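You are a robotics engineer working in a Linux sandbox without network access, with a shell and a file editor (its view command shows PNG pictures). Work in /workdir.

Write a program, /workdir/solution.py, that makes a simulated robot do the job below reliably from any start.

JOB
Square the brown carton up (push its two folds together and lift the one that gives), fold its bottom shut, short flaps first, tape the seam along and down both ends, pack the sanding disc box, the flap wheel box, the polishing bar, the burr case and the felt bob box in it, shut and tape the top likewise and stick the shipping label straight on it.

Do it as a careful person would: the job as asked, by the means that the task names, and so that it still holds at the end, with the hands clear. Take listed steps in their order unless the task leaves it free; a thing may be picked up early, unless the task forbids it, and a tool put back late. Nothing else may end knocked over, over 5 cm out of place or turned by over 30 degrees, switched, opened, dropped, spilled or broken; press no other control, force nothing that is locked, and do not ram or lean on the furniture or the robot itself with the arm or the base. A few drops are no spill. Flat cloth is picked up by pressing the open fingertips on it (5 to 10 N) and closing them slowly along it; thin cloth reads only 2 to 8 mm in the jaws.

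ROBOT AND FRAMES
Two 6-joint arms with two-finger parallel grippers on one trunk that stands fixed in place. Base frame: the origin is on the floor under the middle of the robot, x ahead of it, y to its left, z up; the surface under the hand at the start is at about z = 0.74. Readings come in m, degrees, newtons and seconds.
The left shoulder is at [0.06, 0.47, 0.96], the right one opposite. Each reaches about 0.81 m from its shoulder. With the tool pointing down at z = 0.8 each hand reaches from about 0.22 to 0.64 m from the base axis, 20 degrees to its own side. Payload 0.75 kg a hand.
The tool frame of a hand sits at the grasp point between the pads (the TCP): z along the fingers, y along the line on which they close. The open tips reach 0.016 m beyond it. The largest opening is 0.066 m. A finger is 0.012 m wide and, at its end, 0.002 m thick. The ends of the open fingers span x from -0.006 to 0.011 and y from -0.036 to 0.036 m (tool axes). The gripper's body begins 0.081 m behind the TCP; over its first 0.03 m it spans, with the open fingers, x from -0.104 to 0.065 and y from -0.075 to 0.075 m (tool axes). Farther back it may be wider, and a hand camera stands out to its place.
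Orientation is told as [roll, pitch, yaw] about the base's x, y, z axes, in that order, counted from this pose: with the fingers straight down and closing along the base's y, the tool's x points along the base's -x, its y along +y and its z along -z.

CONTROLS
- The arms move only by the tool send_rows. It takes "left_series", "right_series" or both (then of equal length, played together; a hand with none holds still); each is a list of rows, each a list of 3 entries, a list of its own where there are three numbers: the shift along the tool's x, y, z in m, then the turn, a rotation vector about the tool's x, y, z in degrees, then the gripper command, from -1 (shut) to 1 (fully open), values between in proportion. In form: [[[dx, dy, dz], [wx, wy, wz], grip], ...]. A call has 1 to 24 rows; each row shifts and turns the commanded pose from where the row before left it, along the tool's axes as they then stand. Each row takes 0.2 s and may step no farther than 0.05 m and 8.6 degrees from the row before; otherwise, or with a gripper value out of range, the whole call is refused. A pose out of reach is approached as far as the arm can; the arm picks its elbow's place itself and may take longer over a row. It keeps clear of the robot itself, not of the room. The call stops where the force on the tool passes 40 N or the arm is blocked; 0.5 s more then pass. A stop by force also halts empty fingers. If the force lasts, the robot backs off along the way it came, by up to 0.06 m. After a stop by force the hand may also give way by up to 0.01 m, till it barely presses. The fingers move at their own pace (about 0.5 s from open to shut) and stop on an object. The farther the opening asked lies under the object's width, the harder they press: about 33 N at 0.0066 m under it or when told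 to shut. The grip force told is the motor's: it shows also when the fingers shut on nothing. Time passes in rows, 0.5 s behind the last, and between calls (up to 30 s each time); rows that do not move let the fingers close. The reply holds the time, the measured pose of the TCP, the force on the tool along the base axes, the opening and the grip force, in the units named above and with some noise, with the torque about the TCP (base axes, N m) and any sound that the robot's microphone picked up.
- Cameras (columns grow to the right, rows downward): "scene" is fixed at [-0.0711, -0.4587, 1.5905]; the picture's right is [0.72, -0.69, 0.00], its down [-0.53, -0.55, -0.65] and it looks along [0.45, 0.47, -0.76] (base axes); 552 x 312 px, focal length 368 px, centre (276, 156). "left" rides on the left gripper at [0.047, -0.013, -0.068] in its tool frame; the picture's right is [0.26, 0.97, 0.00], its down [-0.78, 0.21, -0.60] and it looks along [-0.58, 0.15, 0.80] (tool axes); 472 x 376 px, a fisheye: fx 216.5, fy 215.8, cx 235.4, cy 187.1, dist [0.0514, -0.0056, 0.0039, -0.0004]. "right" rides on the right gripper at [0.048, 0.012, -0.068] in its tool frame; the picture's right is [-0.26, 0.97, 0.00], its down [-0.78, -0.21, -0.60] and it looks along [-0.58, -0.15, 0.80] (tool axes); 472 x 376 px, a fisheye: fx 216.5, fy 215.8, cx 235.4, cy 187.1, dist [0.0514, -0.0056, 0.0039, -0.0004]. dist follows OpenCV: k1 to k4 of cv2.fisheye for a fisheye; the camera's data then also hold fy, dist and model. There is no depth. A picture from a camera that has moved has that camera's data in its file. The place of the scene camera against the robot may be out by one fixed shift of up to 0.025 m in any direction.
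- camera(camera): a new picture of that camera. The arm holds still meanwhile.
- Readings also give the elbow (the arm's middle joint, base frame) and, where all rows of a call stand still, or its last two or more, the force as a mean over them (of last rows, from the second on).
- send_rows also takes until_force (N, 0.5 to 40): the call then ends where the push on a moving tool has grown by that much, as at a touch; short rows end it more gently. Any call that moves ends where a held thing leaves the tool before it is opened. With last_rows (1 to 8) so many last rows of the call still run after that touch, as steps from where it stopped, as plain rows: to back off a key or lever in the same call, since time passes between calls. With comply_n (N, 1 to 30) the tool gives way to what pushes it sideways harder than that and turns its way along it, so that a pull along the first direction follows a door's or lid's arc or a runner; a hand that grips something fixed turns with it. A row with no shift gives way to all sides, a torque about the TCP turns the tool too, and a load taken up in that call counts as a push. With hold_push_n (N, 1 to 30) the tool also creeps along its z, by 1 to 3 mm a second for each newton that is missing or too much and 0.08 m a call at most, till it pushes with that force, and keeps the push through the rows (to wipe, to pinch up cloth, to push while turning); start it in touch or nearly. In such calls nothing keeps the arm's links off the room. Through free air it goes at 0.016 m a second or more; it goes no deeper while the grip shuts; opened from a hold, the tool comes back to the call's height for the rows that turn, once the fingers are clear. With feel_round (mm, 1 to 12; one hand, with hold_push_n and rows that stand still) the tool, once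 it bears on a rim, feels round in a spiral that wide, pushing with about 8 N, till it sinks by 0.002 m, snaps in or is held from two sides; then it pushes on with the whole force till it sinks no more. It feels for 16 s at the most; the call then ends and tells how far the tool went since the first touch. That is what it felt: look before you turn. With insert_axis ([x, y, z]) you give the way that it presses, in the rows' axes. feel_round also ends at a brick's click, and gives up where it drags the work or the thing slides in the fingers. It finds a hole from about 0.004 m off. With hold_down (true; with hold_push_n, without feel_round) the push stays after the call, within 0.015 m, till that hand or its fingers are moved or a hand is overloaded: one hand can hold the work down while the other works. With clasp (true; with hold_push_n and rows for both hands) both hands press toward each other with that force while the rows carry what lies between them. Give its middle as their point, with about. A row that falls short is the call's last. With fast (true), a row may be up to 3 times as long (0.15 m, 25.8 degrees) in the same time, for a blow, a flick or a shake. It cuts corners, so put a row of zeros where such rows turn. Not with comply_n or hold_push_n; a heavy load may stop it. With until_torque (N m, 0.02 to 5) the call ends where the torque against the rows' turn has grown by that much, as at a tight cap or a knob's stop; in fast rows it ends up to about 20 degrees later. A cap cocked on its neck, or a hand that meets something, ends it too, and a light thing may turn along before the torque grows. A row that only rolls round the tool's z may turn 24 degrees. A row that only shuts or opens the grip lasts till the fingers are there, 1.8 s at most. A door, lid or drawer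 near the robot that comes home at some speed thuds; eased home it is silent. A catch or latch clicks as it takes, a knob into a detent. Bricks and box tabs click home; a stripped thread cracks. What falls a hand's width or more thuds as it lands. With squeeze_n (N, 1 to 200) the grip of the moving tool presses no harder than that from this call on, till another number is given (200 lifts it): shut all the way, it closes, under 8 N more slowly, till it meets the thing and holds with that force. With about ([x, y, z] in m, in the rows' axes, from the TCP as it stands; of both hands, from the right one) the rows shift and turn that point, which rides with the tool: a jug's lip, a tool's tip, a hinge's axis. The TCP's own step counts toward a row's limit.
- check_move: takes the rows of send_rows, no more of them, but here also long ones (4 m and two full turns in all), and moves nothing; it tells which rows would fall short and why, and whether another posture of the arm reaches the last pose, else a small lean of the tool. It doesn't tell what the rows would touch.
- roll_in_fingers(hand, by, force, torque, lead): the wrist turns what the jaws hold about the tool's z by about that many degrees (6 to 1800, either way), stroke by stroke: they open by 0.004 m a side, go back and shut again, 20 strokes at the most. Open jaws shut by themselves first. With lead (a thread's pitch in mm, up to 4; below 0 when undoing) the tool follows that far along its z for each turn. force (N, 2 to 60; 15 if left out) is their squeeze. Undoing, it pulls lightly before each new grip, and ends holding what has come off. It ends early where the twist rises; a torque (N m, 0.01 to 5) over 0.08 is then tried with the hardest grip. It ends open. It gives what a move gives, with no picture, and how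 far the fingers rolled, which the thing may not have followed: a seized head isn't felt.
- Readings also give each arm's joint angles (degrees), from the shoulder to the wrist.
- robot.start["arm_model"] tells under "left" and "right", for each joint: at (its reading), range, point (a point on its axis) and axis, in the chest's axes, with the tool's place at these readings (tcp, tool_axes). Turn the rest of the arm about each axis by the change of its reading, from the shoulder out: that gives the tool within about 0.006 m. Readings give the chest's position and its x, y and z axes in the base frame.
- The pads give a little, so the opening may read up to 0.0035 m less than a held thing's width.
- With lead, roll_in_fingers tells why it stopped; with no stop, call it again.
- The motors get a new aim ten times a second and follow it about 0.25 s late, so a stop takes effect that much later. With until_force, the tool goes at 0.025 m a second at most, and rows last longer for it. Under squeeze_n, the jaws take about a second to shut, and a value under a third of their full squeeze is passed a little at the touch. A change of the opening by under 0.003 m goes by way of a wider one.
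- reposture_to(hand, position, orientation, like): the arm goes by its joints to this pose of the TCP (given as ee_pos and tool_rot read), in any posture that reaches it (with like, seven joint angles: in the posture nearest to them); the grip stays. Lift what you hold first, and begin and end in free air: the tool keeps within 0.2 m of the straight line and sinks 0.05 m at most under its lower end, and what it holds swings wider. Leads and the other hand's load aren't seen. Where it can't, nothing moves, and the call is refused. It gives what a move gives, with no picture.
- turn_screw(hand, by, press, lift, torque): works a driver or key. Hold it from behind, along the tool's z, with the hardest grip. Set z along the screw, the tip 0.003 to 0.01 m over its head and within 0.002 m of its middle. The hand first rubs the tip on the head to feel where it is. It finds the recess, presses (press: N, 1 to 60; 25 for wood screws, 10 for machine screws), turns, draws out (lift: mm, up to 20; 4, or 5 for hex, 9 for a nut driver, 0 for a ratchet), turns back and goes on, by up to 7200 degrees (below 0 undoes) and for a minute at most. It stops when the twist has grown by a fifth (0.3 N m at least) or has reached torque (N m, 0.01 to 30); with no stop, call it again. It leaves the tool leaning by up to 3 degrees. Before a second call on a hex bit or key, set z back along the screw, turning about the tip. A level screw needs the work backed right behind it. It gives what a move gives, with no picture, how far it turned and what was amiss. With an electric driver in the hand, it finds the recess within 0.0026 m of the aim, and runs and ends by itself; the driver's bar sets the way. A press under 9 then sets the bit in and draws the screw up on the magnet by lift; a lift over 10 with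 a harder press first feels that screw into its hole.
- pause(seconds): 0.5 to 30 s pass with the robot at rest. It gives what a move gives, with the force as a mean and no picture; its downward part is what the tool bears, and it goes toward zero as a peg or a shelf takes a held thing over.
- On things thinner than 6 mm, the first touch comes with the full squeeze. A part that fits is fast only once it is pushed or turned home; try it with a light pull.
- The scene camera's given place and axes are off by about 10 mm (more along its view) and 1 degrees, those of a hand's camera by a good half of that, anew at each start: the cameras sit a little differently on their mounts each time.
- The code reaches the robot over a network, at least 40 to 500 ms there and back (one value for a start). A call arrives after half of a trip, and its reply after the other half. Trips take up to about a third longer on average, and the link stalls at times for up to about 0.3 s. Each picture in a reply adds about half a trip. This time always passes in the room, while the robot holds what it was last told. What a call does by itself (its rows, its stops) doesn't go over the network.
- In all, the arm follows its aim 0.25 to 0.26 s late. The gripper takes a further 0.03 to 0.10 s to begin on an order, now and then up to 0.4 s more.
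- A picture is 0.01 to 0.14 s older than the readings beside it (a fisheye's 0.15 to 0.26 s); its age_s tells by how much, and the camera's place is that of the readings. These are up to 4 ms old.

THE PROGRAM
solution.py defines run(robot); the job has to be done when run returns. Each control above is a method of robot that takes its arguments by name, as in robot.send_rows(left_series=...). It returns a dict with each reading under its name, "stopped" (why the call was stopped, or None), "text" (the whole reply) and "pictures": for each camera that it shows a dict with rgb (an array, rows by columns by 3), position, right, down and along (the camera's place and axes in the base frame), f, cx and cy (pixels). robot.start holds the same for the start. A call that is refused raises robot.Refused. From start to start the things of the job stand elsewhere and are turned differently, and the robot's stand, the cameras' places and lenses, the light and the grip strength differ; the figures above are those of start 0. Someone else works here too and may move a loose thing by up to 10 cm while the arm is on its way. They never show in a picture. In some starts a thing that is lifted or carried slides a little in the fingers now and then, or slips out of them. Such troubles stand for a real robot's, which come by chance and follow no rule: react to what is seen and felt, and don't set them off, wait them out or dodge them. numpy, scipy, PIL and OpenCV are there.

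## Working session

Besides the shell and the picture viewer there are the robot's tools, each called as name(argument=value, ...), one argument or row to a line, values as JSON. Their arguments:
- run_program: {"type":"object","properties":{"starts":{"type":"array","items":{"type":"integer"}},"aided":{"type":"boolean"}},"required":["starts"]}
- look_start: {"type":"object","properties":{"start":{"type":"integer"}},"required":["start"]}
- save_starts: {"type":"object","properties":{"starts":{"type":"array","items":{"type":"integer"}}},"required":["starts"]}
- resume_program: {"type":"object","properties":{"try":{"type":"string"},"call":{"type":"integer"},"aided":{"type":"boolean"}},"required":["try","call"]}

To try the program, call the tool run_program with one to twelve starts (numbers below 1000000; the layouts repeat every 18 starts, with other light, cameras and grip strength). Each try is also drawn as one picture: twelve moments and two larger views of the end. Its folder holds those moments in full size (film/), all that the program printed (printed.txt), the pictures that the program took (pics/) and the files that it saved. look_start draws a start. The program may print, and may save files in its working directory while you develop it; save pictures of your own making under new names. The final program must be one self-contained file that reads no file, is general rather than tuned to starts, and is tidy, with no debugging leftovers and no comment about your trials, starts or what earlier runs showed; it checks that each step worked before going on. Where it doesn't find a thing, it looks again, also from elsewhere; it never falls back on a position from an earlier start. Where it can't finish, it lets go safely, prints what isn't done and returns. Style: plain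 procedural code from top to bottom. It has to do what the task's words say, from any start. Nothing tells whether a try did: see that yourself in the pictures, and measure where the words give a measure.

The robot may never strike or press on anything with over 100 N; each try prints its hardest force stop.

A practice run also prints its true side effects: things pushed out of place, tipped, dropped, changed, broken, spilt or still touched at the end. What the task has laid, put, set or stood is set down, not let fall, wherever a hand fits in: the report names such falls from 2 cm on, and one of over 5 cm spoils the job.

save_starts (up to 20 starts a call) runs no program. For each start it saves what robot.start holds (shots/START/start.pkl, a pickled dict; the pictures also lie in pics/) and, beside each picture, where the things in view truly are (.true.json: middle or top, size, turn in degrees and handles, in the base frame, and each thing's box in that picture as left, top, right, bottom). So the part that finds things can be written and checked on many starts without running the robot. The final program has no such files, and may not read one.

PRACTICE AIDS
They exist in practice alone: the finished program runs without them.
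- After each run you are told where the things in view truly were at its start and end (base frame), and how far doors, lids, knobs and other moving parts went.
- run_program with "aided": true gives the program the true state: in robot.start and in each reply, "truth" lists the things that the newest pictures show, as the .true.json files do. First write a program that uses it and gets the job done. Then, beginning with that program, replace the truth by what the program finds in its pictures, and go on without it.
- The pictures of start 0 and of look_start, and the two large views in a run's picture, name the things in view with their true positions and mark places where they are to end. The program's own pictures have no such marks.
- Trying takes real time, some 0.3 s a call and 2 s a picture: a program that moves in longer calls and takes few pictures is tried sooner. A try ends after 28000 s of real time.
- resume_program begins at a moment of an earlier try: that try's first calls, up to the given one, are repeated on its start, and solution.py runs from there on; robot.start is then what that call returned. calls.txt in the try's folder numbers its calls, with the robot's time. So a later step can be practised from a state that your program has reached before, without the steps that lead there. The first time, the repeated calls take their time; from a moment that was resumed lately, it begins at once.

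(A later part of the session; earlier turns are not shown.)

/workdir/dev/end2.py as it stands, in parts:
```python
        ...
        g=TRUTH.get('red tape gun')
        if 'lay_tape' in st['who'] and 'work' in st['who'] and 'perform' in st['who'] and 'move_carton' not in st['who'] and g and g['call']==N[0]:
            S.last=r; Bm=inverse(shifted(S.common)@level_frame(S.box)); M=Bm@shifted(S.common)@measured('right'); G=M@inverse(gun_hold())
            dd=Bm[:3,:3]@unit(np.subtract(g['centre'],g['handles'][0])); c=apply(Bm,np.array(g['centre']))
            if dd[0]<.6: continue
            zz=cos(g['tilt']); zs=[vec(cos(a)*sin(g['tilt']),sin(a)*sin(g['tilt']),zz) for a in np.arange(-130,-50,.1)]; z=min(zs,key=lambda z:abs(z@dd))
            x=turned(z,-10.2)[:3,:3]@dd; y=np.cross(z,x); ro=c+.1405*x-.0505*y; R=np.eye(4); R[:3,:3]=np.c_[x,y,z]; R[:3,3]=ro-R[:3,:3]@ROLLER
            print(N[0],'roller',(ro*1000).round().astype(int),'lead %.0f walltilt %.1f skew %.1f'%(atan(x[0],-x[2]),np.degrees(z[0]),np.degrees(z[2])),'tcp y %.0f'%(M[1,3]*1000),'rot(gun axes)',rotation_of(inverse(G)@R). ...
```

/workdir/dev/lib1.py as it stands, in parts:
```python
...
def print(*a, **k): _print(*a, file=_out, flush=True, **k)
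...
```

run_program(
  starts=[2,3,5,8,9,12,13,15,16,17],
  aided=true,
)

```text
start 2: the program ran to its end; ended at 1124 s after 376 calls; force stops 0; side effects: none; picture: runs/054_start2/film.png
truly, at the start (base frame, m): sanding disc box middle [0.699, 0.207, 0.759], turned -122.0 degrees; brown carton inside top [0.453, 0.1, 0.818], turned -90.0 degrees; flap wheel box middle [0.505, 0.411, 0.758], turned -146.0 degrees; polishing bar middle [0.509, 0.304, 0.753], turned -40.0 degrees; burr case middle [0.384, -0.454, 0.751], turned 40.0 degrees; felt bob box middle [0.563, -0.44, 0.757], turned -24.0 degrees; shipping label middle [0.623, 0.345, 0.815], turned -90.0 degrees; brown carton back bottom flap middle [0.409, -0.05, 0.751], turned to 0.0 degrees (shut 90.0, open 0.0); brown carton left bottom flap middle [0.413, 0.135, 0.748], turned to 0.0 degrees (shut 90.0, open 0.0); brown carton left wall middle [0.495, 0.135, 0.748], turned to 2.0 degrees (shut 90.0, open 0.0); brown carton front bottom flap middle [0.409, 0.1, 0.742], turned to 0.0 degrees (shut 90.0, open 0.0); brown carton back wall middle [0.495, -0.05, 0.751], turned to 178.0 degrees (shut 90.0, open 0.0); brown carton left top flap middle [0.577, 0.135, 0.748], turned to 0.0 degrees (shut 90.0, open 0.0); label feeder middle [0.661, 0.345, 0.777], turned -90.0 degrees; brown carton front top flap middle [0.581, 0.1, 0.742], turned to 0.0 degrees (shut 90.0, open 0.0); brown carton back top flap middle [0.581, -0.05, 0.751], turned to 0.0 degrees (shut 90.0, open 0.0)
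truly, at the end (base frame, m): brown carton middle [0.355, -0.116, 0.864], turned -34.0 degrees; sanding disc box middle [0.699, 0.207, 0.759], turned -122.0 degrees; brown carton inside top [0.397, -0.052, 0.906], turned -34.0 degrees; flap wheel box middle [0.505, 0.411, 0.758], turned -146.0 degrees; polishing bar middle [0.509, 0.304, 0.753], turned -40.0 degrees; burr case middle [0.384, -0.454, 0.751], turned 40.0 degrees; felt bob box middle [0.563, -0.44, 0.757], turned -24.0 degrees; shipping label middle [0.623, 0.345, 0.815], turned -90.0 degrees; brown carton right bottom flap middle [0.459, -0.093, 0.908], turned to 90.0 degrees (shut 90.0, open 0.0); brown carton left bottom flap middle [0.336, -0.012, 0.908], turned to 90.0 degrees (shut 90.0, open 0.0); brown carton right wall middle [0.491, -0.115, 0.864], turned to 89.3 degrees (shut 90.0, open 0.0); brown carton left wall middle [0.305, 0.009, 0.864], turned to 89.3 degrees (shut 90.0, open 0.0); brown carton back bottom flap middle [0.42, -0.021, 0.912], turned to 90.3 degrees (shut 90.0, open 0.0); brown carton front bottom flap middle [0.376, -0.085, 0.912], turned to 90.3 degrees (shut 90.0, open 0.0); brown carton back wall middle [0.441, 0.011, 0.864], turned to 90.7 degrees (shut 90.0, open 0.0); brown carton right top flap middle [0.491, -0.115, 0.782], turned to 0.0 degrees (shut 90.0, open 0.0)
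truly, parts that move: brown carton back bottom flap turns from 90 (shut) to 0 (open) degrees: 0 at the start, 0 to 90.4 on the way, 90.3 at the end; brown carton left bottom flap turns from 90 (shut) to 0 (open) degrees: 0 at the start, 0 to 133.8 on the way, 90 at the end; brown carton left wall turns from 90 (shut) to 0 (open) degrees: 2 at the start, 2 to 135 on the way, 89.3 at the end; brown carton front bottom flap turns from 90 (shut) to 0 (open) degrees: 0 at the start, 0 to 90.4 on the way, 90.3 at the end; brown carton back wall turns from 90 (shut) to 0 (open) degrees: 178 at the start, 45 to 178 on the way, 90.7 at the end; brown carton left top flap turns from 90 (shut) to 0 (open) degrees: 0 at the start, 0 to 0 on the way, -0 at the end; brown carton front top flap turns from 90 (shut) to 0 (open) degrees: 0 at the start, 0 to 2.9 on the way, 1.8 at the end; brown carton back top flap turns from 90 (shut) to 0 (open) degrees: 0 at the start, -0.9 to 1.7 on the way, 0.1 at the end
FAILED in 5: the carton does not take the shape that it should

start 3: the program ran to its end; ended at 983 s after 340 calls; force stops 0; side effects: none; picture: runs/054_start3/film.png
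truly, at the start (base frame, m): brown carton middle [0.316, 0.054, 0.742], turned -73.0 degrees; sanding disc box middle [0.608, 0.221, 0.759], turned 14.0 degrees; brown carton inside top [0.276, 0.042, 0.818], turned -73.0 degrees; flap wheel box middle [0.385, 0.429, 0.758], turned 79.0 degrees; polishing bar middle [0.412, 0.289, 0.753], turned -106.0 degrees; burr case middle [0.431, -0.4, 0.751], turned -46.0 degrees; felt bob box middle [0.302, -0.423, 0.757], turned 90.0 degrees; shipping label middle [0.552, 0.386, 0.815], turned -120.0 degrees; brown carton back wall middle [0.36, -0.089, 0.751], turned to 178.0 degrees (shut 90.0, open 0.0); brown carton back bottom flap middle [0.278, -0.114, 0.751], turned to 0.0 degrees (shut 90.0, open 0.0); brown carton back top flap middle [0.443, -0.064, 0.751], turned to 0.0 degrees (shut 90.0, open 0.0); brown carton front bottom flap middle [0.234, 0.029, 0.742], turned to 0.0 degrees (shut 90.0, open 0.0); brown carton left wall middle [0.306, 0.088, 0.748], turned to 2.0 degrees (shut 90.0, open 0.0); brown carton front top flap middle [0.399, 0.08, 0.742], turned to 0.0 degrees (shut 90.0, open 0.0); red tape gun middle [0.476, -0.228, 0.769], turned 11.0 degrees; brown carton left bottom flap middle [0.227, 0.064, 0.748], turned to 0.0 degrees (shut 90.0, open 0.0)
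truly, at the end (base frame, m): brown carton middle [0.333, -0.156, 0.864], turned -32.0 degrees; sanding disc box middle [0.608, 0.221, 0.759], turned 14.0 degrees; brown carton inside top [0.374, -0.091, 0.906], turned -32.0 degrees; flap wheel box middle [0.385, 0.429, 0.758], turned 79.0 degrees; polishing bar middle [0.412, 0.289, 0.753], turned -106.0 degrees; burr case middle [0.431, -0.401, 0.751], turned -47.0 degrees; felt bob box middle [0.302, -0.423, 0.757], turned 90.0 degrees; shipping label middle [0.552, 0.386, 0.815], turned -120.0 degrees; brown carton right bottom flap middle [0.437, -0.13, 0.908], turned to 90.0 degrees (shut 90.0, open 0.0); brown carton left bottom flap middle [0.312, -0.052, 0.908], turned to 90.0 degrees (shut 90.0, open 0.0); brown carton right wall middle [0.469, -0.15, 0.864], turned to 90.0 degrees (shut 90.0, open 0.0); brown carton left wall middle [0.28, -0.031, 0.864], turned to 90.0 degrees (shut 90.0, open 0.0); brown carton back bottom flap middle [0.395, -0.058, 0.912], turned to 90.3 degrees (shut 90.0, open 0.0); brown carton front bottom flap middle [0.354, -0.124, 0.912], turned to 90.3 degrees (shut 90.0, open 0.0); brown carton back wall middle [0.415, -0.026, 0.864], turned to 90.0 degrees (shut 90.0, open 0.0); brown carton right top flap middle [0.469, -0.151, 0.782], turned to 0.1 degrees (shut 90.0, open 0.0)
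truly, parts that move: brown carton back wall turns from 90 (shut) to 0 (open) degrees: 178 at the start, 45 to 178 on the way, 90 at the end; brown carton back bottom flap turns from 90 (shut) to 0 (open) degrees: 0 at the start, 0 to 90.4 on the way, 90.3 at the end; brown carton back top flap turns from 90 (shut) to 0 (open) degrees: 0 at the start, -1.4 to 1.8 on the way, 1.8 at the end; brown carton front bottom flap turns from 90 (shut) to 0 (open) degrees: 0 at the start, 0 to 90.4 on the way, 90.3 at the end; brown carton left wall turns from 90 (shut) to 0 (open) degrees: 2 at the start, 2 to 135.1 on the way, 90 at the end; brown carton front top flap turns from 90 (shut) to 0 (open) degrees: 0 at the start, -0.6 to 2 on the way, 0.8 at the end; brown carton left bottom flap turns from 90 (shut) to 0 (open) degrees: 0 at the start, 0 to 133.4 on the way, 90 at the end; brown carton left top flap turns from 90 (shut) to 0 (open) degrees: 0 at the start, 0 to 0 on the way, -0 at the end
FAILED in 5: the carton does not take the shape that it should

start 5: the program ran to its end; ended at 843 s after 299 calls; force stops 0; side effects: none; picture: runs/054_start5/film.png
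truly, at the start (base frame, m): brown carton middle [0.314, 0.129, 0.742], turned -80.0 degrees; sanding disc box middle [0.217, 0.325, 0.759], turned -117.0 degrees; brown carton inside top [0.273, 0.121, 0.818], turned -80.0 degrees; flap wheel box middle [0.332, 0.39, 0.758], turned 84.0 degrees; polishing bar middle [0.242, 0.57, 0.753], turned -93.0 degrees; burr case middle [0.422, -0.354, 0.751], turned 5.0 degrees; felt bob box middle [0.224, -0.393, 0.757], turned -86.0 degrees; shipping label middle [0.479, 0.358, 0.815], turned -105.0 degrees; label feeder middle [0.516, 0.348, 0.777], turned -105.0 degrees; brown carton left top flap middle [0.389, 0.178, 0.748], turned to 0.0 degrees (shut 90.0, open 0.0); red tape gun middle [0.42, -0.195, 0.769], turned 2.0 degrees; brown carton left wall middle [0.308, 0.163, 0.748], turned to 2.0 degrees (shut 90.0, open 0.0); brown carton front top flap middle [0.399, 0.144, 0.742], turned to 0.0 degrees (shut 90.0, open 0.0); brown carton left bottom flap middle [0.227, 0.149, 0.748], turned to 0.0 degrees (shut 90.0, open 0.0); depth sleeve middle [0.415, -0.82, 0.797], turned -90.0 degrees; brown carton front bottom flap middle [0.229, 0.113, 0.742], turned to 0.0 degrees (shut 90.0, open 0.0)
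truly, at the end (base frame, m): brown carton middle [0.301, -0.092, 0.864], turned -30.0 degrees; sanding disc box middle [0.217, 0.325, 0.759], turned -117.0 degrees; brown carton inside top [0.339, -0.026, 0.906], turned -30.0 degrees; flap wheel box middle [0.332, 0.39, 0.758], turned 84.0 degrees; polishing bar middle [0.242, 0.57, 0.753], turned -93.0 degrees; burr case middle [0.422, -0.354, 0.751], turned 5.0 degrees; felt bob box middle [0.224, -0.393, 0.757], turned -86.0 degrees; shipping label middle [0.479, 0.358, 0.815], turned -105.0 degrees; brown carton left bottom flap middle [0.276, 0.01, 0.908], turned to 90.0 degrees (shut 90.0, open 0.0); brown carton right bottom flap middle [0.405, -0.063, 0.908], turned to 90.0 degrees (shut 90.0, open 0.0); brown carton right wall middle [0.437, -0.082, 0.864], turned to 88.7 degrees (shut 90.0, open 0.0); brown carton left wall middle [0.244, 0.03, 0.864], turned to 88.7 degrees (shut 90.0, open 0.0); brown carton back bottom flap middle [0.361, 0.006, 0.912], turned to 90.3 degrees (shut 90.0, open 0.0); brown carton front bottom flap middle [0.32, -0.059, 0.912], turned to 90.3 degrees (shut 90.0, open 0.0); brown carton back wall middle [0.38, 0.039, 0.864], turned to 91.3 degrees (shut 90.0, open 0.0); red tape gun middle [0.423, -0.199, 0.769], turned 2.0 degrees
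truly, parts that move: brown carton left top flap turns from 90 (shut) to 0 (open) degrees: 0 at the start, 0 to 0 on the way, -0 at the end; brown carton left wall turns from 90 (shut) to 0 (open) degrees: 2 at the start, 2 to 135.1 on the way, 88.7 at the end; brown carton front top flap turns from 90 (shut) to 0 (open) degrees: 0 at the start, 0 to 2.8 on the way, 1.6 at the end; brown carton left bottom flap turns from 90 (shut) to 0 (open) degrees: 0 at the start, 0 to 133.8 on the way, 90 at the end; brown carton front bottom flap turns from 90 (shut) to 0 (open) degrees: 0 at the start, 0 to 90.3 on the way, 90.3 at the end; brown carton right wall turns from 90 (shut) to 0 (open) degrees: 2 at the start, 2 to 92.7 on the way, 88.7 at the end; brown carton right bottom flap turns from 90 (shut) to 0 (open) degrees: -0 at the start, -0 to 133.5 on the way, 90 at the end; brown carton back wall turns from 90 (shut) to 0 (open) degrees: 178 at the start, 45 to 178 on the way, 91.3 at the end
FAILED in 5: the carton does not take the shape that it should

start 8: the program ran to its end; ended at 1963 s after 617 calls; force stops 0; side effects: none; picture: runs/054_start8/film.png
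truly, at the start (base frame, m): sanding disc box middle [0.416, 0.315, 0.759], turned 57.0 degrees; brown carton inside top [0.427, 0.065, 0.818], turned -90.0 degrees; flap wheel box middle [0.44, 0.504, 0.758], turned 57.0 degrees; polishing bar middle [0.536, 0.335, 0.753], turned 146.0 degrees; burr case middle [0.432, -0.42, 0.751], turned 3.0 degrees; felt bob box middle [0.591, -0.437, 0.757], turned 32.0 degrees; shipping label middle [0.654, 0.286, 0.815], turned -124.0 degrees; brown carton left bottom flap middle [0.386, 0.1, 0.748], turned to 0.0 degrees (shut 90.0, open 0.0); brown carton left wall middle [0.469, 0.1, 0.748], turned to 2.0 degrees (shut 90.0, open 0.0); brown carton front bottom flap middle [0.382, 0.065, 0.742], turned to 0.0 degrees (shut 90.0, open 0.0); brown carton left top flap middle [0.551, 0.1, 0.748], turned to 0.0 degrees (shut 90.0, open 0.0); brown carton back bottom flap middle [0.382, -0.085, 0.751], turned to 0.0 degrees (shut 90.0, open 0.0); brown carton back wall middle [0.468, -0.085, 0.751], turned to 178.0 degrees (shut 90.0, open 0.0); label feeder middle [0.686, 0.265, 0.777], turned -124.0 degrees; brown carton back top flap middle [0.555, -0.085, 0.751], turned to 0.0 degrees (shut 90.0, open 0.0)
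truly, at the end (base frame, m): brown carton middle [0.465, 0.019, 0.79], turned -38.0 degrees; shipping label middle [0.44, -0.013, 0.84], turned -127.0 degrees; brown carton back wall middle [0.373, -0.104, 0.79], turned to 91.1 degrees (shut 90.0, open 0.0); brown carton back top flap middle [0.397, -0.074, 0.838], turned to 90.1 degrees (shut 90.0, open 0.0); red tape gun middle [0.611, -0.277, 0.769], turned 7.0 degrees; brown carton right top flap middle [0.477, -0.088, 0.834], turned to 90.0 degrees (shut 90.0, open 0.0); brown carton right wall middle [0.508, -0.111, 0.79], turned to 88.9 degrees (shut 90.0, open 0.0)
truly, parts that move: brown carton left bottom flap turns from 90 (shut) to 0 (open) degrees: 0 at the start, 0 to 133.9 on the way, 89.7 at the end; brown carton left wall turns from 90 (shut) to 0 (open) degrees: 2 at the start, 2 to 135 on the way, 88.9 at the end; brown carton front bottom flap turns from 90 (shut) to 0 (open) degrees: 0 at the start, 0 to 90.3 on the way, 90 at the end; brown carton left top flap turns from 90 (shut) to 0 (open) degrees: 0 at the start, 0 to 131.1 on the way, 90 at the end; brown carton back bottom flap turns from 90 (shut) to 0 (open) degrees: 0 at the start, 0 to 90.3 on the way, 90 at the end; brown carton back wall turns from 90 (shut) to 0 (open) degrees: 178 at the start, 45 to 178 on the way, 91.1 at the end; brown carton back top flap turns from 90 (shut) to 0 (open) degrees: 0 at the start, -74.2 to 90.3 on the way, 90.1 at the end; brown carton right bottom flap turns from 90 (shut) to 0 (open) degrees: -0 at the start, -0 to 133.1 on the way, 89.7 at the end
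ok

start 9: the program ran to its end; ended at 904 s after 316 calls; force stops 0; side effects: none; picture: runs/054_start9/film.png
truly, at the start (base frame, m): sanding disc box middle [0.353, 0.426, 0.759], turned -76.0 degrees; brown carton inside top [0.403, 0.181, 0.818], turned -117.0 degrees; flap wheel box middle [0.295, 0.521, 0.758], turned -171.0 degrees; polishing bar middle [0.406, 0.56, 0.753], turned 131.0 degrees; burr case middle [0.323, -0.317, 0.751], turned -84.0 degrees; felt bob box middle [0.427, -0.337, 0.757], turned -28.0 degrees; shipping label middle [0.52, 0.491, 0.815], turned -77.0 degrees; brown carton back bottom flap middle [0.295, 0.067, 0.751], turned to 0.0 degrees (shut 90.0, open 0.0); brown carton back wall middle [0.372, 0.028, 0.751], turned to 178.0 degrees (shut 90.0, open 0.0); brown carton back top flap middle [0.449, -0.011, 0.751], turned to 0.0 degrees (shut 90.0, open 0.0); brown carton left bottom flap middle [0.382, 0.23, 0.748], turned to 0.0 degrees (shut 90.0, open 0.0); brown carton front bottom flap middle [0.363, 0.201, 0.742], turned to 0.0 degrees (shut 90.0, open 0.0); red tape gun middle [0.456, -0.154, 0.769], turned 8.0 degrees; label feeder middle [0.557, 0.5, 0.777], turned -77.0 degrees; brown carton left wall middle [0.456, 0.193, 0.748], turned to 2.0 degrees (shut 90.0, open 0.0); brown carton front top flap middle [0.517, 0.123, 0.742], turned to 0.0 degrees (shut 90.0, open 0.0)
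truly, at the end (base frame, m): brown carton middle [0.314, -0.061, 0.864], turned -28.0 degrees; sanding disc box middle [0.353, 0.426, 0.759], turned -76.0 degrees; brown carton inside top [0.351, 0.006, 0.906], turned -28.0 degrees; flap wheel box middle [0.295, 0.521, 0.758], turned -171.0 degrees; polishing bar middle [0.406, 0.56, 0.753], turned 131.0 degrees; burr case middle [0.323, -0.317, 0.751], turned -84.0 degrees; felt bob box middle [0.427, -0.337, 0.757], turned -28.0 degrees; shipping label middle [0.52, 0.491, 0.815], turned -77.0 degrees; brown carton left bottom flap middle [0.286, 0.042, 0.908], turned to 90.0 degrees (shut 90.0, open 0.0); brown carton right bottom flap middle [0.416, -0.029, 0.908], turned to 90.0 degrees (shut 90.0, open 0.0); brown carton right wall middle [0.449, -0.047, 0.864], turned to 89.8 degrees (shut 90.0, open 0.0); brown carton left wall middle [0.253, 0.06, 0.864], turned to 89.8 degrees (shut 90.0, open 0.0); brown carton back bottom flap middle [0.37, 0.04, 0.912], turned to 90.3 degrees (shut 90.0, open 0.0); brown carton front bottom flap middle [0.332, -0.027, 0.912], turned to 90.2 degrees (shut 90.0, open 0.0); brown carton back wall middle [0.388, 0.074, 0.864], turned to 90.2 degrees (shut 90.0, open 0.0); red tape gun middle [0.461, -0.158, 0.769], turned 4.0 degrees
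truly, parts that move: brown carton back bottom flap turns from 90 (shut) to 0 (open) degrees: 0 at the start, 0 to 90.3 on the way, 90.3 at the end; brown carton back wall turns from 90 (shut) to 0 (open) degrees: 178 at the start, 45 to 178 on the way, 90.2 at the end; brown carton back top flap turns from 90 (shut) to 0 (open) degrees: 0 at the start, -1.5 to 1.6 on the way, 1.3 at the end; brown carton left bottom flap turns from 90 (shut) to 0 (open) degrees: 0 at the start, 0 to 133.7 on the way, 90 at the end; brown carton front bottom flap turns from 90 (shut) to 0 (open) degrees: 0 at the start, 0 to 90.3 on the way, 90.2 at the end; brown carton left wall turns from 90 (shut) to 0 (open) degrees: 2 at the start, 2 to 135 on the way, 89.8 at the end; brown carton front top flap turns from 90 (shut) to 0 (open) degrees: 0 at the start, 0 to 3.7 on the way, 0.7 at the end; brown carton left top flap turns from 90 (shut) to 0 (open) degrees: 0 at the start, 0 to 0 on the way, -0 at the end
FAILED in 5: the carton does not take the shape that it should

start 12: the program ran to its end; ended at 1637 s after 512 calls; force stops 0; side effects: none; picture: runs/054_start12/film.png
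truly, at the start (base frame, m): brown carton middle [0.399, 0.196, 0.742], turned -55.0 degrees; sanding disc box middle [0.264, 0.371, 0.759], turned -70.0 degrees; brown carton inside top [0.365, 0.171, 0.818], turned -55.0 degrees; flap wheel box middle [0.327, 0.499, 0.758], turned 169.0 degrees; polishing bar middle [0.468, 0.369, 0.753], turned 161.0 degrees; burr case middle [0.441, -0.332, 0.751], turned 153.0 degrees; felt bob box middle [0.444, -0.452, 0.757], turned 104.0 degrees; shipping label middle [0.601, 0.327, 0.815], turned -80.0 degrees; brown carton left top flap middle [0.446, 0.272, 0.748], turned to 0.0 degrees (shut 90.0, open 0.0); brown carton back bottom flap middle [0.415, 0.023, 0.751], turned to 0.0 degrees (shut 90.0, open 0.0); label feeder middle [0.639, 0.333, 0.777], turned -80.0 degrees; brown carton front top flap middle [0.47, 0.245, 0.742], turned to 0.0 degrees (shut 90.0, open 0.0); brown carton front bottom flap middle [0.329, 0.146, 0.742], turned to 0.0 degrees (shut 90.0, open 0.0); brown carton left bottom flap middle [0.311, 0.177, 0.748], turned to 0.0 degrees (shut 90.0, open 0.0); brown carton left wall middle [0.379, 0.224, 0.748], turned to 2.0 degrees (shut 90.0, open 0.0); brown carton back wall middle [0.486, 0.073, 0.751], turned to 178.0 degrees (shut 90.0, open 0.0)
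truly, at the end (base frame, m): brown carton middle [0.45, 0.076, 0.79], turned -32.0 degrees; brown carton inside top [0.409, 0.011, 0.748], turned -32.0 degrees; shipping label middle [0.427, 0.043, 0.84], turned -122.0 degrees; label feeder middle [0.639, 0.333, 0.777], turned -80.0 degrees; red tape gun middle [0.51, -0.168, 0.769], turned 4.0 degrees; brown carton back wall middle [0.368, -0.054, 0.79], turned to 90.0 degrees (shut 90.0, open 0.0)
truly, parts that move: brown carton left top flap turns from 90 (shut) to 0 (open) degrees: 0 at the start, 0 to 131.1 on the way, 90 at the end; brown carton back bottom flap turns from 90 (shut) to 0 (open) degrees: 0 at the start, 0 to 90.3 on the way, 90 at the end; brown carton front top flap turns from 90 (shut) to 0 (open) degrees: 0 at the start, -80.4 to 90.3 on the way, 90.3 at the end; brown carton front bottom flap turns from 90 (shut) to 0 (open) degrees: 0 at the start, 0 to 90.3 on the way, 90 at the end; brown carton left bottom flap turns from 90 (shut) to 0 (open) degrees: 0 at the start, 0 to 132.9 on the way, 89.7 at the end; brown carton left wall turns from 90 (shut) to 0 (open) degrees: 2 at the start, 2 to 135.1 on the way, 90 at the end; brown carton back wall turns from 90 (shut) to 0 (open) degrees: 178 at the start, 45 to 178 on the way, 90 at the end; brown carton back top flap turns from 90 (shut) to 0 (open) degrees: 0 at the start, -78.9 to 90.3 on the way, 90.1 at the end
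ok

start 13: the program ran to its end; ended at 952 s after 298 calls; force stops 0; side effects: none; picture: runs/054_start13/film.png
truly, at the start (base frame, m): brown carton middle [0.345, 0.15, 0.742], turned -90.0 degrees; sanding disc box middle [0.244, 0.519, 0.759], turned 133.0 degrees; brown carton inside top [0.303, 0.15, 0.818], turned -90.0 degrees; flap wheel box middle [0.354, 0.532, 0.758], turned -36.0 degrees; polishing bar middle [0.556, 0.234, 0.753], turned 130.0 degrees; burr case middle [0.271, -0.387, 0.751], turned 114.0 degrees; felt bob box middle [0.384, -0.366, 0.757], turned -19.0 degrees; shipping label middle [0.473, 0.395, 0.815], turned -90.0 degrees; brown carton back wall middle [0.345, 0.0, 0.751], turned to 178.0 degrees (shut 90.0, open 0.0); brown carton back top flap middle [0.431, 0.0, 0.751], turned to 0.0 degrees (shut 90.0, open 0.0); brown carton back bottom flap middle [0.259, 0.0, 0.751], turned to 0.0 degrees (shut 90.0, open 0.0); brown carton front top flap middle [0.431, 0.15, 0.742], turned to 0.0 degrees (shut 90.0, open 0.0); brown carton left wall middle [0.345, 0.185, 0.748], turned to 2.0 degrees (shut 90.0, open 0.0); brown carton front bottom flap middle [0.259, 0.15, 0.742], turned to 0.0 degrees (shut 90.0, open 0.0); brown carton left top flap middle [0.428, 0.185, 0.748], turned to 0.0 degrees (shut 90.0, open 0.0); red tape gun middle [0.363, -0.215, 0.769], turned 0.0 degrees
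truly, at the end (base frame, m): brown carton middle [0.318, -0.085, 0.864], turned -29.0 degrees; sanding disc box middle [0.244, 0.519, 0.759], turned 133.0 degrees; brown carton inside top [0.356, -0.018, 0.906], turned -29.0 degrees; flap wheel box middle [0.354, 0.532, 0.758], turned -36.0 degrees; polishing bar middle [0.556, 0.234, 0.753], turned 130.0 degrees; burr case middle [0.271, -0.387, 0.751], turned 114.0 degrees; felt bob box middle [0.384, -0.366, 0.757], turned -19.0 degrees; shipping label middle [0.473, 0.395, 0.815], turned -90.0 degrees; brown carton left bottom flap middle [0.292, 0.017, 0.908], turned to 89.7 degrees (shut 90.0, open 0.0); brown carton right bottom flap middle [0.421, -0.054, 0.908], turned to 89.7 degrees (shut 90.0, open 0.0); brown carton right wall middle [0.454, -0.074, 0.864], turned to 89.1 degrees (shut 90.0, open 0.0); brown carton left wall middle [0.259, 0.036, 0.864], turned to 89.1 degrees (shut 90.0, open 0.0); brown carton back bottom flap middle [0.377, 0.014, 0.912], turned to 90.0 degrees (shut 90.0, open 0.0); brown carton front bottom flap middle [0.337, -0.052, 0.912], turned to 90.0 degrees (shut 90.0, open 0.0); brown carton back wall middle [0.396, 0.048, 0.864], turned to 90.9 degrees (shut 90.0, open 0.0); brown carton right top flap middle [0.454, -0.074, 0.782], turned to 0.0 degrees (shut 90.0, open 0.0)
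truly, parts that move: brown carton back wall turns from 90 (shut) to 0 (open) degrees: 178 at the start, 45 to 178 on the way, 90.9 at the end; brown carton back top flap turns from 90 (shut) to 0 (open) degrees: 0 at the start, -2.8 to 1.7 on the way, -0.3 at the end; brown carton back bottom flap turns from 90 (shut) to 0 (open) degrees: 0 at the start, 0 to 90.3 on the way, 90 at the end; brown carton front top flap turns from 90 (shut) to 0 (open) degrees: 0 at the start, 0 to 3.3 on the way, 1.7 at the end; brown carton left wall turns from 90 (shut) to 0 (open) degrees: 2 at the start, 2 to 135 on the way, 89.1 at the end; brown carton front bottom flap turns from 90 (shut) to 0 (open) degrees: 0 at the start, 0 to 90.3 on the way, 90 at the end; brown carton left top flap turns from 90 (shut) to 0 (open) degrees: 0 at the start, 0 to 0 on the way, -0 at the end; brown carton left bottom flap turns from 90 (shut) to 0 (open) degrees: 0 at the start, 0 to 133.4 on the way, 89.7 at the end
FAILED in 5: the carton does not take the shape that it should

start 15: the program ran to its end; ended at 1975 s after 613 calls; force stops 0; side effects: none; picture: runs/054_start15/film.png
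truly, at the start (base frame, m): sanding disc box middle [0.357, 0.542, 0.759], turned -1.0 degrees; brown carton inside top [0.34, 0.18, 0.818], turned -117.0 degrees; flap wheel box middle [0.432, 0.366, 0.758], turned -82.0 degrees; polishing bar middle [0.296, 0.375, 0.753], turned 18.0 degrees; burr case middle [0.284, -0.327, 0.751], turned -142.0 degrees; felt bob box middle [0.439, -0.347, 0.757], turned -140.0 degrees; shipping label middle [0.545, 0.382, 0.815], turned -100.0 degrees; brown carton back wall middle [0.31, 0.027, 0.751], turned to 178.0 degrees (shut 90.0, open 0.0); brown carton back bottom flap middle [0.233, 0.066, 0.751], turned to 0.0 degrees (shut 90.0, open 0.0); brown carton back top flap middle [0.387, -0.011, 0.751], turned to 0.0 degrees (shut 90.0, open 0.0); brown carton left bottom flap middle [0.32, 0.23, 0.748], turned to 0.0 degrees (shut 90.0, open 0.0); brown carton front bottom flap middle [0.301, 0.2, 0.742], turned to 0.0 degrees (shut 90.0, open 0.0); brown carton left wall middle [0.393, 0.193, 0.748], turned to 2.0 degrees (shut 90.0, open 0.0); red tape gun middle [0.359, -0.198, 0.769], turned -2.0 degrees; brown carton front top flap middle [0.455, 0.122, 0.742], turned to 0.0 degrees (shut 90.0, open 0.0); label feeder middle [0.583, 0.376, 0.777], turned -100.0 degrees
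truly, at the end (base frame, m): brown carton middle [0.433, 0.073, 0.79], turned -29.0 degrees; brown carton inside top [0.396, 0.006, 0.748], turned -29.0 degrees; shipping label middle [0.416, 0.039, 0.84], turned -118.0 degrees; red tape gun middle [0.371, -0.199, 0.769], turned -3.0 degrees; label feeder middle [0.583, 0.376, 0.777], turned -100.0 degrees; depth sleeve middle [0.415, -0.82, 0.797], turned -90.0 degrees; brown carton back wall middle [0.359, -0.062, 0.79], turned to 90.2 degrees (shut 90.0, open 0.0); brown carton left wall middle [0.298, 0.06, 0.79], turned to 89.8 degrees (shut 90.0, open 0.0)
truly, parts that move: brown carton back wall turns from 90 (shut) to 0 (open) degrees: 178 at the start, 45 to 178 on the way, 90.2 at the end; brown carton back bottom flap turns from 90 (shut) to 0 (open) degrees: 0 at the start, 0 to 90.4 on the way, 90 at the end; brown carton back top flap turns from 90 (shut) to 0 (open) degrees: 0 at the start, -75.1 to 90.3 on the way, 90.1 at the end; brown carton left bottom flap turns from 90 (shut) to 0 (open) degrees: 0 at the start, 0 to 133.8 on the way, 89.7 at the end; brown carton front bottom flap turns from 90 (shut) to 0 (open) degrees: 0 at the start, 0 to 90.4 on the way, 90 at the end; brown carton left wall turns from 90 (shut) to 0 (open) degrees: 2 at the start, 2 to 135 on the way, 89.8 at the end; brown carton front top flap turns from 90 (shut) to 0 (open) degrees: 0 at the start, -79.6 to 90.3 on the way, 90.3 at the end; brown carton left top flap turns from 90 (shut) to 0 (open) degrees: 0 at the start, 0 to 131.1 on the way, 90 at the end
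ok

start 16: the program ran to its end; ended at 1137 s after 413 calls; force stops 2, the hardest at 61 N; side effects: none; picture: runs/054_start16/film.png
truly, at the start (base frame, m): sanding disc box middle [0.26, 0.32, 0.759], turned 106.0 degrees; brown carton inside top [0.345, 0.1, 0.818], turned -76.0 degrees; flap wheel box middle [0.262, 0.44, 0.758], turned 68.0 degrees; polishing bar middle [0.364, 0.487, 0.753], turned -63.0 degrees; burr case middle [0.24, -0.41, 0.751], turned -150.0 degrees; felt bob box middle [0.439, -0.403, 0.757], turned -22.0 degrees; shipping label middle [0.388, 0.333, 0.815], turned -94.0 degrees; brown carton back bottom flap middle [0.339, -0.057, 0.751], turned to 0.0 degrees (shut 90.0, open 0.0); label feeder middle [0.426, 0.33, 0.777], turned -94.0 degrees; brown carton back wall middle [0.422, -0.035, 0.751], turned to 178.0 degrees (shut 90.0, open 0.0); brown carton front bottom flap middle [0.302, 0.089, 0.742], turned to 0.0 degrees (shut 90.0, open 0.0); brown carton left bottom flap middle [0.297, 0.124, 0.748], turned to 0.0 degrees (shut 90.0, open 0.0); brown carton left wall middle [0.377, 0.144, 0.748], turned to 2.0 degrees (shut 90.0, open 0.0); red tape gun middle [0.383, -0.23, 0.769], turned -5.0 degrees; brown carton left top flap middle [0.457, 0.164, 0.748], turned to 0.0 degrees (shut 90.0, open 0.0); brown carton back top flap middle [0.506, -0.014, 0.751], turned to 0.0 degrees (shut 90.0, open 0.0)
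truly, at the end (base frame, m): brown carton middle [0.418, -0.012, 0.79], turned -93.0 degrees; sanding disc box middle [0.323, -0.079, 0.766], turned -88.0 degrees; flap wheel box middle [0.262, 0.44, 0.758], turned 68.0 degrees; polishing bar middle [0.364, 0.487, 0.753], turned -63.0 degrees; burr case middle [0.24, -0.41, 0.751], turned -150.0 degrees; felt bob box middle [0.439, -0.403, 0.757], turned -22.0 degrees; shipping label middle [0.301, -0.064, 0.816], turned 123.0 degrees; brown carton right top flap middle [0.336, -0.12, 0.872], turned to 0.0 degrees (shut 90.0, open 0.0); red tape gun middle [0.39, -0.23, 0.769], turned -5.0 degrees; brown carton front top flap middle [0.442, -0.014, 0.868], turned to -38.9 degrees (shut 90.0, open 0.0); brown carton right wall middle [0.336, -0.12, 0.79], turned to 90.0 degrees (shut 90.0, open 0.0); label feeder middle [0.426, 0.33, 0.777], turned -94.0 degrees; brown carton right bottom flap middle [0.338, -0.082, 0.746], turned to 89.9 degrees (shut 90.0, open 0.0); brown carton front bottom flap middle [0.38, -0.01, 0.742], turned to 90.2 degrees (shut 90.0, open 0.0); brown carton back top flap middle [0.24, -0.003, 0.867], turned to -40.2 degrees (shut 90.0, open 0.0); brown carton left top flap middle [0.347, 0.103, 0.872], turned to -0.0 degrees (shut 90.0, open 0.0)
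truly, parts that move: brown carton back bottom flap turns from 90 (shut) to 0 (open) degrees: 0 at the start, 0 to 90.3 on the way, 90.1 at the end; brown carton back wall turns from 90 (shut) to 0 (open) degrees: 178 at the start, 45 to 178 on the way, 90 at the end; brown carton front bottom flap turns from 90 (shut) to 0 (open) degrees: 0 at the start, 0 to 90.3 on the way, 90.2 at the end; brown carton left bottom flap turns from 90 (shut) to 0 (open) degrees: 0 at the start, 0 to 133.3 on the way, 89.9 at the end; brown carton left wall turns from 90 (shut) to 0 (open) degrees: 2 at the start, 2 to 135 on the way, 90 at the end; brown carton left top flap turns from 90 (shut) to 0 (open) degrees: 0 at the start, 0 to 0 on the way, -0 at the end; brown carton back top flap turns from 90 (shut) to 0 (open) degrees: 0 at the start, -78.4 to 1 on the way, -40.2 at the end; brown carton front top flap turns from 90 (shut) to 0 (open) degrees: 0 at the start, -76.6 to 2.7 on the way, -38.9 at the end
FAILED in 8: the sanding disc box is not to be found

start 17: the program ran to its end; ended at 1649 s after 485 calls; force stops 0; side effects: none; picture: runs/054_start17/film.png
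truly, at the start (base frame, m): brown carton middle [0.403, -0.004, 0.742], turned -120.0 degrees; sanding disc box middle [0.358, 0.492, 0.759], turned -22.0 degrees; brown carton inside top [0.366, 0.016, 0.819], turned -120.0 degrees; flap wheel box middle [0.304, 0.261, 0.758], turned -178.0 degrees; polishing bar middle [0.438, 0.361, 0.753], turned -140.0 degrees; burr case middle [0.399, -0.452, 0.751], turned 97.0 degrees; felt bob box middle [0.504, -0.432, 0.757], turned 75.0 degrees; shipping label middle [0.548, 0.3, 0.815], turned -76.0 degrees; brown carton back wall middle [0.329, -0.135, 0.751], turned to 178.0 degrees (shut 90.0, open 0.0); brown carton back bottom flap middle [0.254, -0.092, 0.751], turned to 0.0 degrees (shut 90.0, open 0.0); brown carton back top flap middle [0.404, -0.177, 0.751], turned to 0.1 degrees (shut 90.0, open 0.0); label feeder middle [0.585, 0.31, 0.777], turned -76.0 degrees; brown carton left wall middle [0.42, 0.026, 0.749], turned to 2.0 degrees (shut 90.0, open 0.0); brown carton front bottom flap middle [0.328, 0.038, 0.742], turned to 0.0 degrees (shut 90.0, open 0.0); brown carton front top flap middle [0.478, -0.047, 0.742], turned to 0.0 degrees (shut 90.0, open 0.0); brown carton left bottom flap middle [0.348, 0.067, 0.749], turned to 0.0 degrees (shut 90.0, open 0.0)
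truly, at the end (base frame, m): brown carton middle [0.47, 0.029, 0.79], turned -34.0 degrees; brown carton inside top [0.427, -0.034, 0.748], turned -34.0 degrees; shipping label middle [0.447, -0.003, 0.84], turned -124.0 degrees; red tape gun middle [0.518, -0.254, 0.769], turned -10.0 degrees; label feeder middle [0.585, 0.31, 0.777], turned -76.0 degrees; brown carton back wall middle [0.384, -0.098, 0.79], turned to 90.1 degrees (shut 90.0, open 0.0); brown carton back top flap middle [0.405, -0.067, 0.838], turned to 90.1 degrees (shut 90.0, open 0.0)
truly, parts that move: brown carton back wall turns from 90 (shut) to 0 (open) degrees: 178 at the start, 45 to 178 on the way, 90.1 at the end; brown carton back bottom flap turns from 90 (shut) to 0 (open) degrees: 0 at the start, 0 to 90.4 on the way, 90 at the end; brown carton back top flap turns from 90 (shut) to 0 (open) degrees: 0.1 at the start, -76.4 to 90.3 on the way, 90.1 at the end; brown carton left wall turns from 90 (shut) to 0 (open) degrees: 2 at the start, 2 to 135 on the way, 89.9 at the end; brown carton front bottom flap turns from 90 (shut) to 0 (open) degrees: 0 at the start, 0 to 90.4 on the way, 90 at the end; brown carton front top flap turns from 90 (shut) to 0 (open) degrees: 0 at the start, -80.4 to 90.3 on the way, 90.3 at the end; brown carton left bottom flap turns from 90 (shut) to 0 (open) degrees: 0 at the start, 0 to 134 on the way, 89.7 at the end; brown carton right top flap turns from 90 (shut) to 0 (open) degrees: -0 at the start, -0 to 129.1 on the way, 90 at the end
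ok
```

```bash
cd /workdir
python dev/end2.py 54_3 54_9 54_12 | cut -c1-150 | sed 's/rot(gun axes)/rot/; s/tcp in gun/in/' | head -44; grep -h ' hold ' runs/054_start{3,9,12}/out.txt | cut -c1-175 | sed 's/meas.*lead/lead/; s/M\[.*//' | head -14
```

```text
== 54_3
183 roller [-137   -3   59] lead 50 walltilt 2.1 skew -1.0 tcp y 1 rot [-1 -2  0] in [-3  3  0] w 21.5 g 32 
== 54_9
189 roller [-135    0   58] lead 50 walltilt 2.7 skew -1.0 tcp y 2 rot [0 0 0] in [-2  1  0] w 21.8 g 21 
239 roller [-132   -8   58] lead 50 walltilt 3.0 skew 1.0 tcp y 1 rot [-2 -1  0] in [ 0  1 -2] w 21.8 g 21 
289 roller [-137   -5   60] lead 50 walltilt 3.0 skew 0.0 tcp y 2 rot [-2 -1 -1] in [ 0  0 -2] w 21.8 g 21 
== 54_12
184 roller [-132   -4   51] lead 50 walltilt 1.4 skew -1.0 tcp y 1 rot [ 0 -2  0] in [-7  4  0] w 21.8 g 29 
229 roller [-138    0   57] lead 50 walltilt 1.9 skew -2.0 tcp y 3 rot [ 0 -2  0] in [-2  6 -1] w 21.6 g 29 
460 roller [-135    5   62] lead 51 walltilt 3.5 skew -3.0 tcp y -2 rot [0 2 1] in [-3  4  1] w 21.8 g 29 
175 t552    hold [-7.  0.  3.] -0.3 est [154.   4.  35.] roller[151   2  42] lead -2 tilt -2 droop+0.1 pry-0.5 c[ 1 -2  1] 
184 t587    hold [-12.   0.   2.] -2.0 est [-128.   -1.   56.] roller[-136   -2   61] lead 50 tilt -1 droop-1.6 pry+0.3 c[ 2 -2  2] 
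181 t549    hold [-6. -0.  3.] 1.0 est [156.   7.  37.] roller[155   7  42] lead -1 tilt -3 droop+0.9 pry+0.1 c[ 1 -1 -4] 
190 t582    hold [-9. -0.  3.] 1.1 est [-128.    7.   54.] roller[-137    1   57] lead 49 tilt -1 droop+0.7 pry-0.6 c[ 1 -2 -1] 
231 t677    hold [-3. -0.  3.] 0.5 est [156.   5.  36.] roller[157   6  41] lead -1 tilt -2 droop+1.2 pry+0.6 c[-3 -1 -3] 
240 t711    hold [-7.  0. -1.] -0.8 est [-127.   -3.   54.] roller[-132   -5   58] lead 50 tilt 0 droop-1.1 pry+0.1 c[-1  0  3] 
281 t806    hold [-4. -0. -0.] 1.3 est [160.   6.  34.] roller[160   4  39] lead -2 tilt -2 droop+0.7 pry-0.0 c[-1  0 -1] 
290 t840    hold [-5. -0. -2.] 1.6 est [-132.    6.   57.] roller[-136   -2   61] lead 50 tilt 0 droop-0.6 pry+0.0 c[0 1 3] 
176 t554    hold [-7. -0.  3.] 0.2 est [157.   9.  35.] roller[156   9  42] lead -1 tilt -3 droop+1.0 pry+0.3 c[ 0 -2 -2] 
185 t588    hold [-14.   0.   1.] -1.5 est [-125.   -1.   50.] roller[-131   -3   53] lead 51 tilt -1 droop-1.9 pry+0.8 c[ 6 -3  2] 
221 t681    hold [-6.  0.  1.] -0.3 est [160.   4.  36.] roller[158   5  43] lead -1 tilt -2 droop+0.3 pry+0.7 c[-1 -4 -1] 
230 t716    hold [-10.   0.   0.] -1.4 est [-129.    3.   56.] roller[-137    1   59] lead 51 tilt -2 droop-1.6 pry+0.9 c[ 1 -5  3] 
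452 t1448    hold [-6. -0.  6.] 1.3 est [161.  10.  35.] roller[162  10  43] lead -1 tilt -4 droop+2.7 pry+0.4 c[-1 -1 -5] 
461 t1484    hold [-10.  -0.   5.] 1.1 est [-129.    6.   59.] roller[-135    4   63] lead 51 tilt -3 droop+2.2 pry+1.0 c[ 2 -3 -3] 
```

```bash
cd /workdir && python dev/rv.py dev/unwrap.py "tapes(54,[2,3,5,9,13])" | tail -3; python -c "
from PIL import Image; print(Image.open('/workdir/view/a.png').size)"
```

```text
(1272, 820)
```

```bash
cd /workdir && sed -i "s/ and 'work' in st\['who'\] and 'perform'/ and 'insist' not in st['who'] and 'perform'/; s/if dd\[0\]<.6: continue/if dd[0]<.7: continue/; s/'rot(gun axes)'/'rot'/; s/'tcp in gun',((inverse(R)@M-gun_hold())\[:3,3\]\*1000).round().astype(int),//" dev/end2.py; python dev/end2.py 54_2 54_3 54_5 54_9 54_12 54_13| cut -c1-150 | grep -vE 'w 21\.' | head -60; for s in 2 3 5 9 13; do echo "-- $s: $(grep -E 'TROUBLE|TAPED|heard snap' runs/054_start$s/out.txt | cut -d' ' -f1,3-8 | tr '\n' ';' | cut -c1-420)"; done
```

```text
== 54_2
189 roller [-126    1   27] lead 60 walltilt 2.5 skew -1.0 tcp y -0 rot [ 0  1 -4] w 22.6 g 24 
190 roller [-145    2  -12] lead 55 walltilt 2.4 skew -2.0 tcp y -2 rot [ 0  1 -5] w 23.0 g 24 
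193 roller [-148    7  -12] lead 54 walltilt 3.4 skew -3.0 tcp y -2 rot [ 0  2 -6] w 23.0 g 24 
195 roller [-166  -17   68] lead 55 walltilt 3.3 skew -2.0 tcp y -23 rot [ 0  1 -5] w 23.0 g 24 
254 roller [-125    7   32] lead 61 walltilt 3.9 skew -2.0 tcp y 1 rot [ 0  0 -3] w 22.6 g 24 
255 roller [-140    5   -7] lead 57 walltilt 3.2 skew -3.0 tcp y -2 rot [ 1  0 -4] w 22.6 g 24 
258 roller [-142    7   -6] lead 56 walltilt 4.0 skew -3.0 tcp y -1 rot [ 0  0 -4] w 22.6 g 24 
260 roller [-162  -13   73] lead 56 walltilt 4.6 skew -3.0 tcp y -24 rot [ 0  0 -4] w 22.6 g 23 
== 54_3
== 54_5
== 54_9
191 roller [-127   -4   24] lead 58 walltilt 0.2 skew -1.0 tcp y 4 rot [ 2 -1 -6] w 23.2 g 21 
192 roller [-146   -2  -16] lead 54 walltilt 0.2 skew -2.0 tcp y 3 rot [ 2 -1 -7] w 23.4 g 21 
195 roller [-149   -1  -13] lead 53 walltilt 0.5 skew -2.0 tcp y 3 rot [ 2 -1 -7] w 23.4 g 21 
197 roller [-168  -22   67] lead 54 walltilt 0.8 skew -2.0 tcp y -17 rot [ 2 -1 -7] w 23.4 g 21 
241 roller [-125   -8   25] lead 59 walltilt -2.0 skew -1.0 tcp y 8 rot [ 3 -4 -6] w 23.0 g 21 
242 roller [-148   -7  -15] lead 53 walltilt -2.5 skew -2.0 tcp y 7 rot [ 4 -5 -7] w 23.2 g 22 
245 roller [-149   -7  -14] lead 53 walltilt -2.5 skew -2.0 tcp y 7 rot [ 4 -5 -7] w 23.2 g 21 
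247 roller [-166  -28   64] lead 54 walltilt -2.2 skew -2.0 tcp y -15 rot [ 4 -5 -7] w 23.2 g 21 
291 roller [-125   -6   28] lead 59 walltilt -0.8 skew 0.0 tcp y 10 rot [ 1 -2 -5] w 23.1 g 21 
292 roller [-147   -7  -12] lead 54 walltilt -1.1 skew -1.0 tcp y 8 rot [ 2 -3 -7] w 23.1 g 21 
295 roller [-147   -5   -9] lead 54 walltilt -0.8 skew -1.0 tcp y 7 rot [ 1 -3 -6] w 23.1 g 21 
297 roller [-169  -28   68] lead 54 walltilt -0.8 skew -1.0 tcp y -16 rot [ 1 -3 -7] w 23.1 g 21 
== 54_12
186 roller [-127   -3   26] lead 61 walltilt 0.2 skew -1.0 tcp y 5 rot [ 2 -4 -3] w 22.4 g 29 rip
187 roller [-144    0  -14] lead 56 walltilt 0.2 skew -2.0 tcp y 5 rot [ 2 -4 -4] w 22.4 g 29 rip
232 roller [-143    2   -7] lead 58 walltilt 1.3 skew -2.0 tcp y 6 rot [ 1 -3 -3] w 22.1 g 29 rip
462 roller [-126    2   34] lead 62 walltilt 3.2 skew -2.0 tcp y -1 rot [ 0  2 -2] w 22.3 g 29 rip
463 roller [-141    1  -16] lead 58 walltilt 3.0 skew -2.0 tcp y -2 rot [ 1  2 -4] w 22.4 g 29 rip
== 54_13
180 roller [-128  -12   24] lead 58 walltilt -2.1 skew 2.0 tcp y 11 rot [-1 -6 -6] w 22.4 g 24 
181 roller [-147  -10  -12] lead 54 walltilt -3.0 skew 0.0 tcp y 11 rot [ 1 -7 -6] w 22.3 g 23 
184 roller [-148   -7   -9] lead 54 walltilt -2.9 skew -1.0 tcp y 11 rot [ 1 -7 -6] w 22.3 g 23 
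186 roller [-168  -33   69] lead 54 walltilt -2.4 skew 0.0 tcp y -15 rot [ 1 -7 -6] w 22.3 g 23 
274 roller [-127  -24   33] lead 59 walltilt -3.8 skew 5.0 tcp y 12 rot [-3 -4 -5] w 22.1 g 23 
275 roller [-147  -22  -10] lead 55 walltilt -2.6 skew 4.0 tcp y 10 rot [-2 -4 -5] w 22.1 g 23 
278 roller [-150  -22   -8] lead 55 walltilt -2.9 skew 4.0 tcp y 10 rot [-2 -4 -5] w 22.0 g 23 
280 roller [-170  -42   72] lead 55 walltilt -1.9 skew 4.0 tcp y -12 rot [-3 -4 -5] w 22.0 g 23 
-- 2: 191 TROUBLE the tape gun does not;198 heard snap;214  TAPED False;224 TROUBLE an arm was stopped on;256 TROUBLE the tape gun does not;263 heard snap;278  TAPED False;293 TROUBLE the tape gun does not;319 TROUBLE the tape gun does not;354 TROUBLE the tape gun does not;358 heard snap;376  TAPED False;376 TROUBLE the carton does not take;
-- 3: 187 TROUBLE the tape gun does not;194 heard snap;210  TAPED False;221 TROUBLE an arm was stopped on;234 TROUBLE the right arm cannot go;245 TROUBLE an arm was stopped on;255 TROUBLE an arm was stopped on;272  TAPED False;293 TROUBLE an arm was stopped on;303 TROUBLE an arm was stopped on;313 TROUBLE an arm was stopped on;323 TROUBLE an arm was stopped on;340  TAPED False;340 TROUBLE the carton does not take;
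-- 5: 182 TROUBLE the tape gun does not;186 heard snap;205  TAPED False;229 TROUBLE the tape gun does not;234 heard snap;252  TAPED False;276 TROUBLE the tape gun does not;280 heard snap;299  TAPED False;299 TROUBLE the carton does not take;
-- 9: 163 TROUBLE there is no room for;193 TROUBLE the tape gun does not;200 heard snap;216  TAPED False;243 TROUBLE the tape gun does not;250 heard snap;266  TAPED False;293 TROUBLE the tape gun does not;300 heard snap;316  TAPED False;316 TROUBLE the carton does not take;
-- 13: 176 heard snap;182 TROUBLE the tape gun does not;205  TAPED False;225 heard snap;228 TROUBLE the tape gun does not;250  TAPED False;270 heard snap;276 TROUBLE the tape gun does not;298  TAPED False;298 TROUBLE the carton does not take;
```

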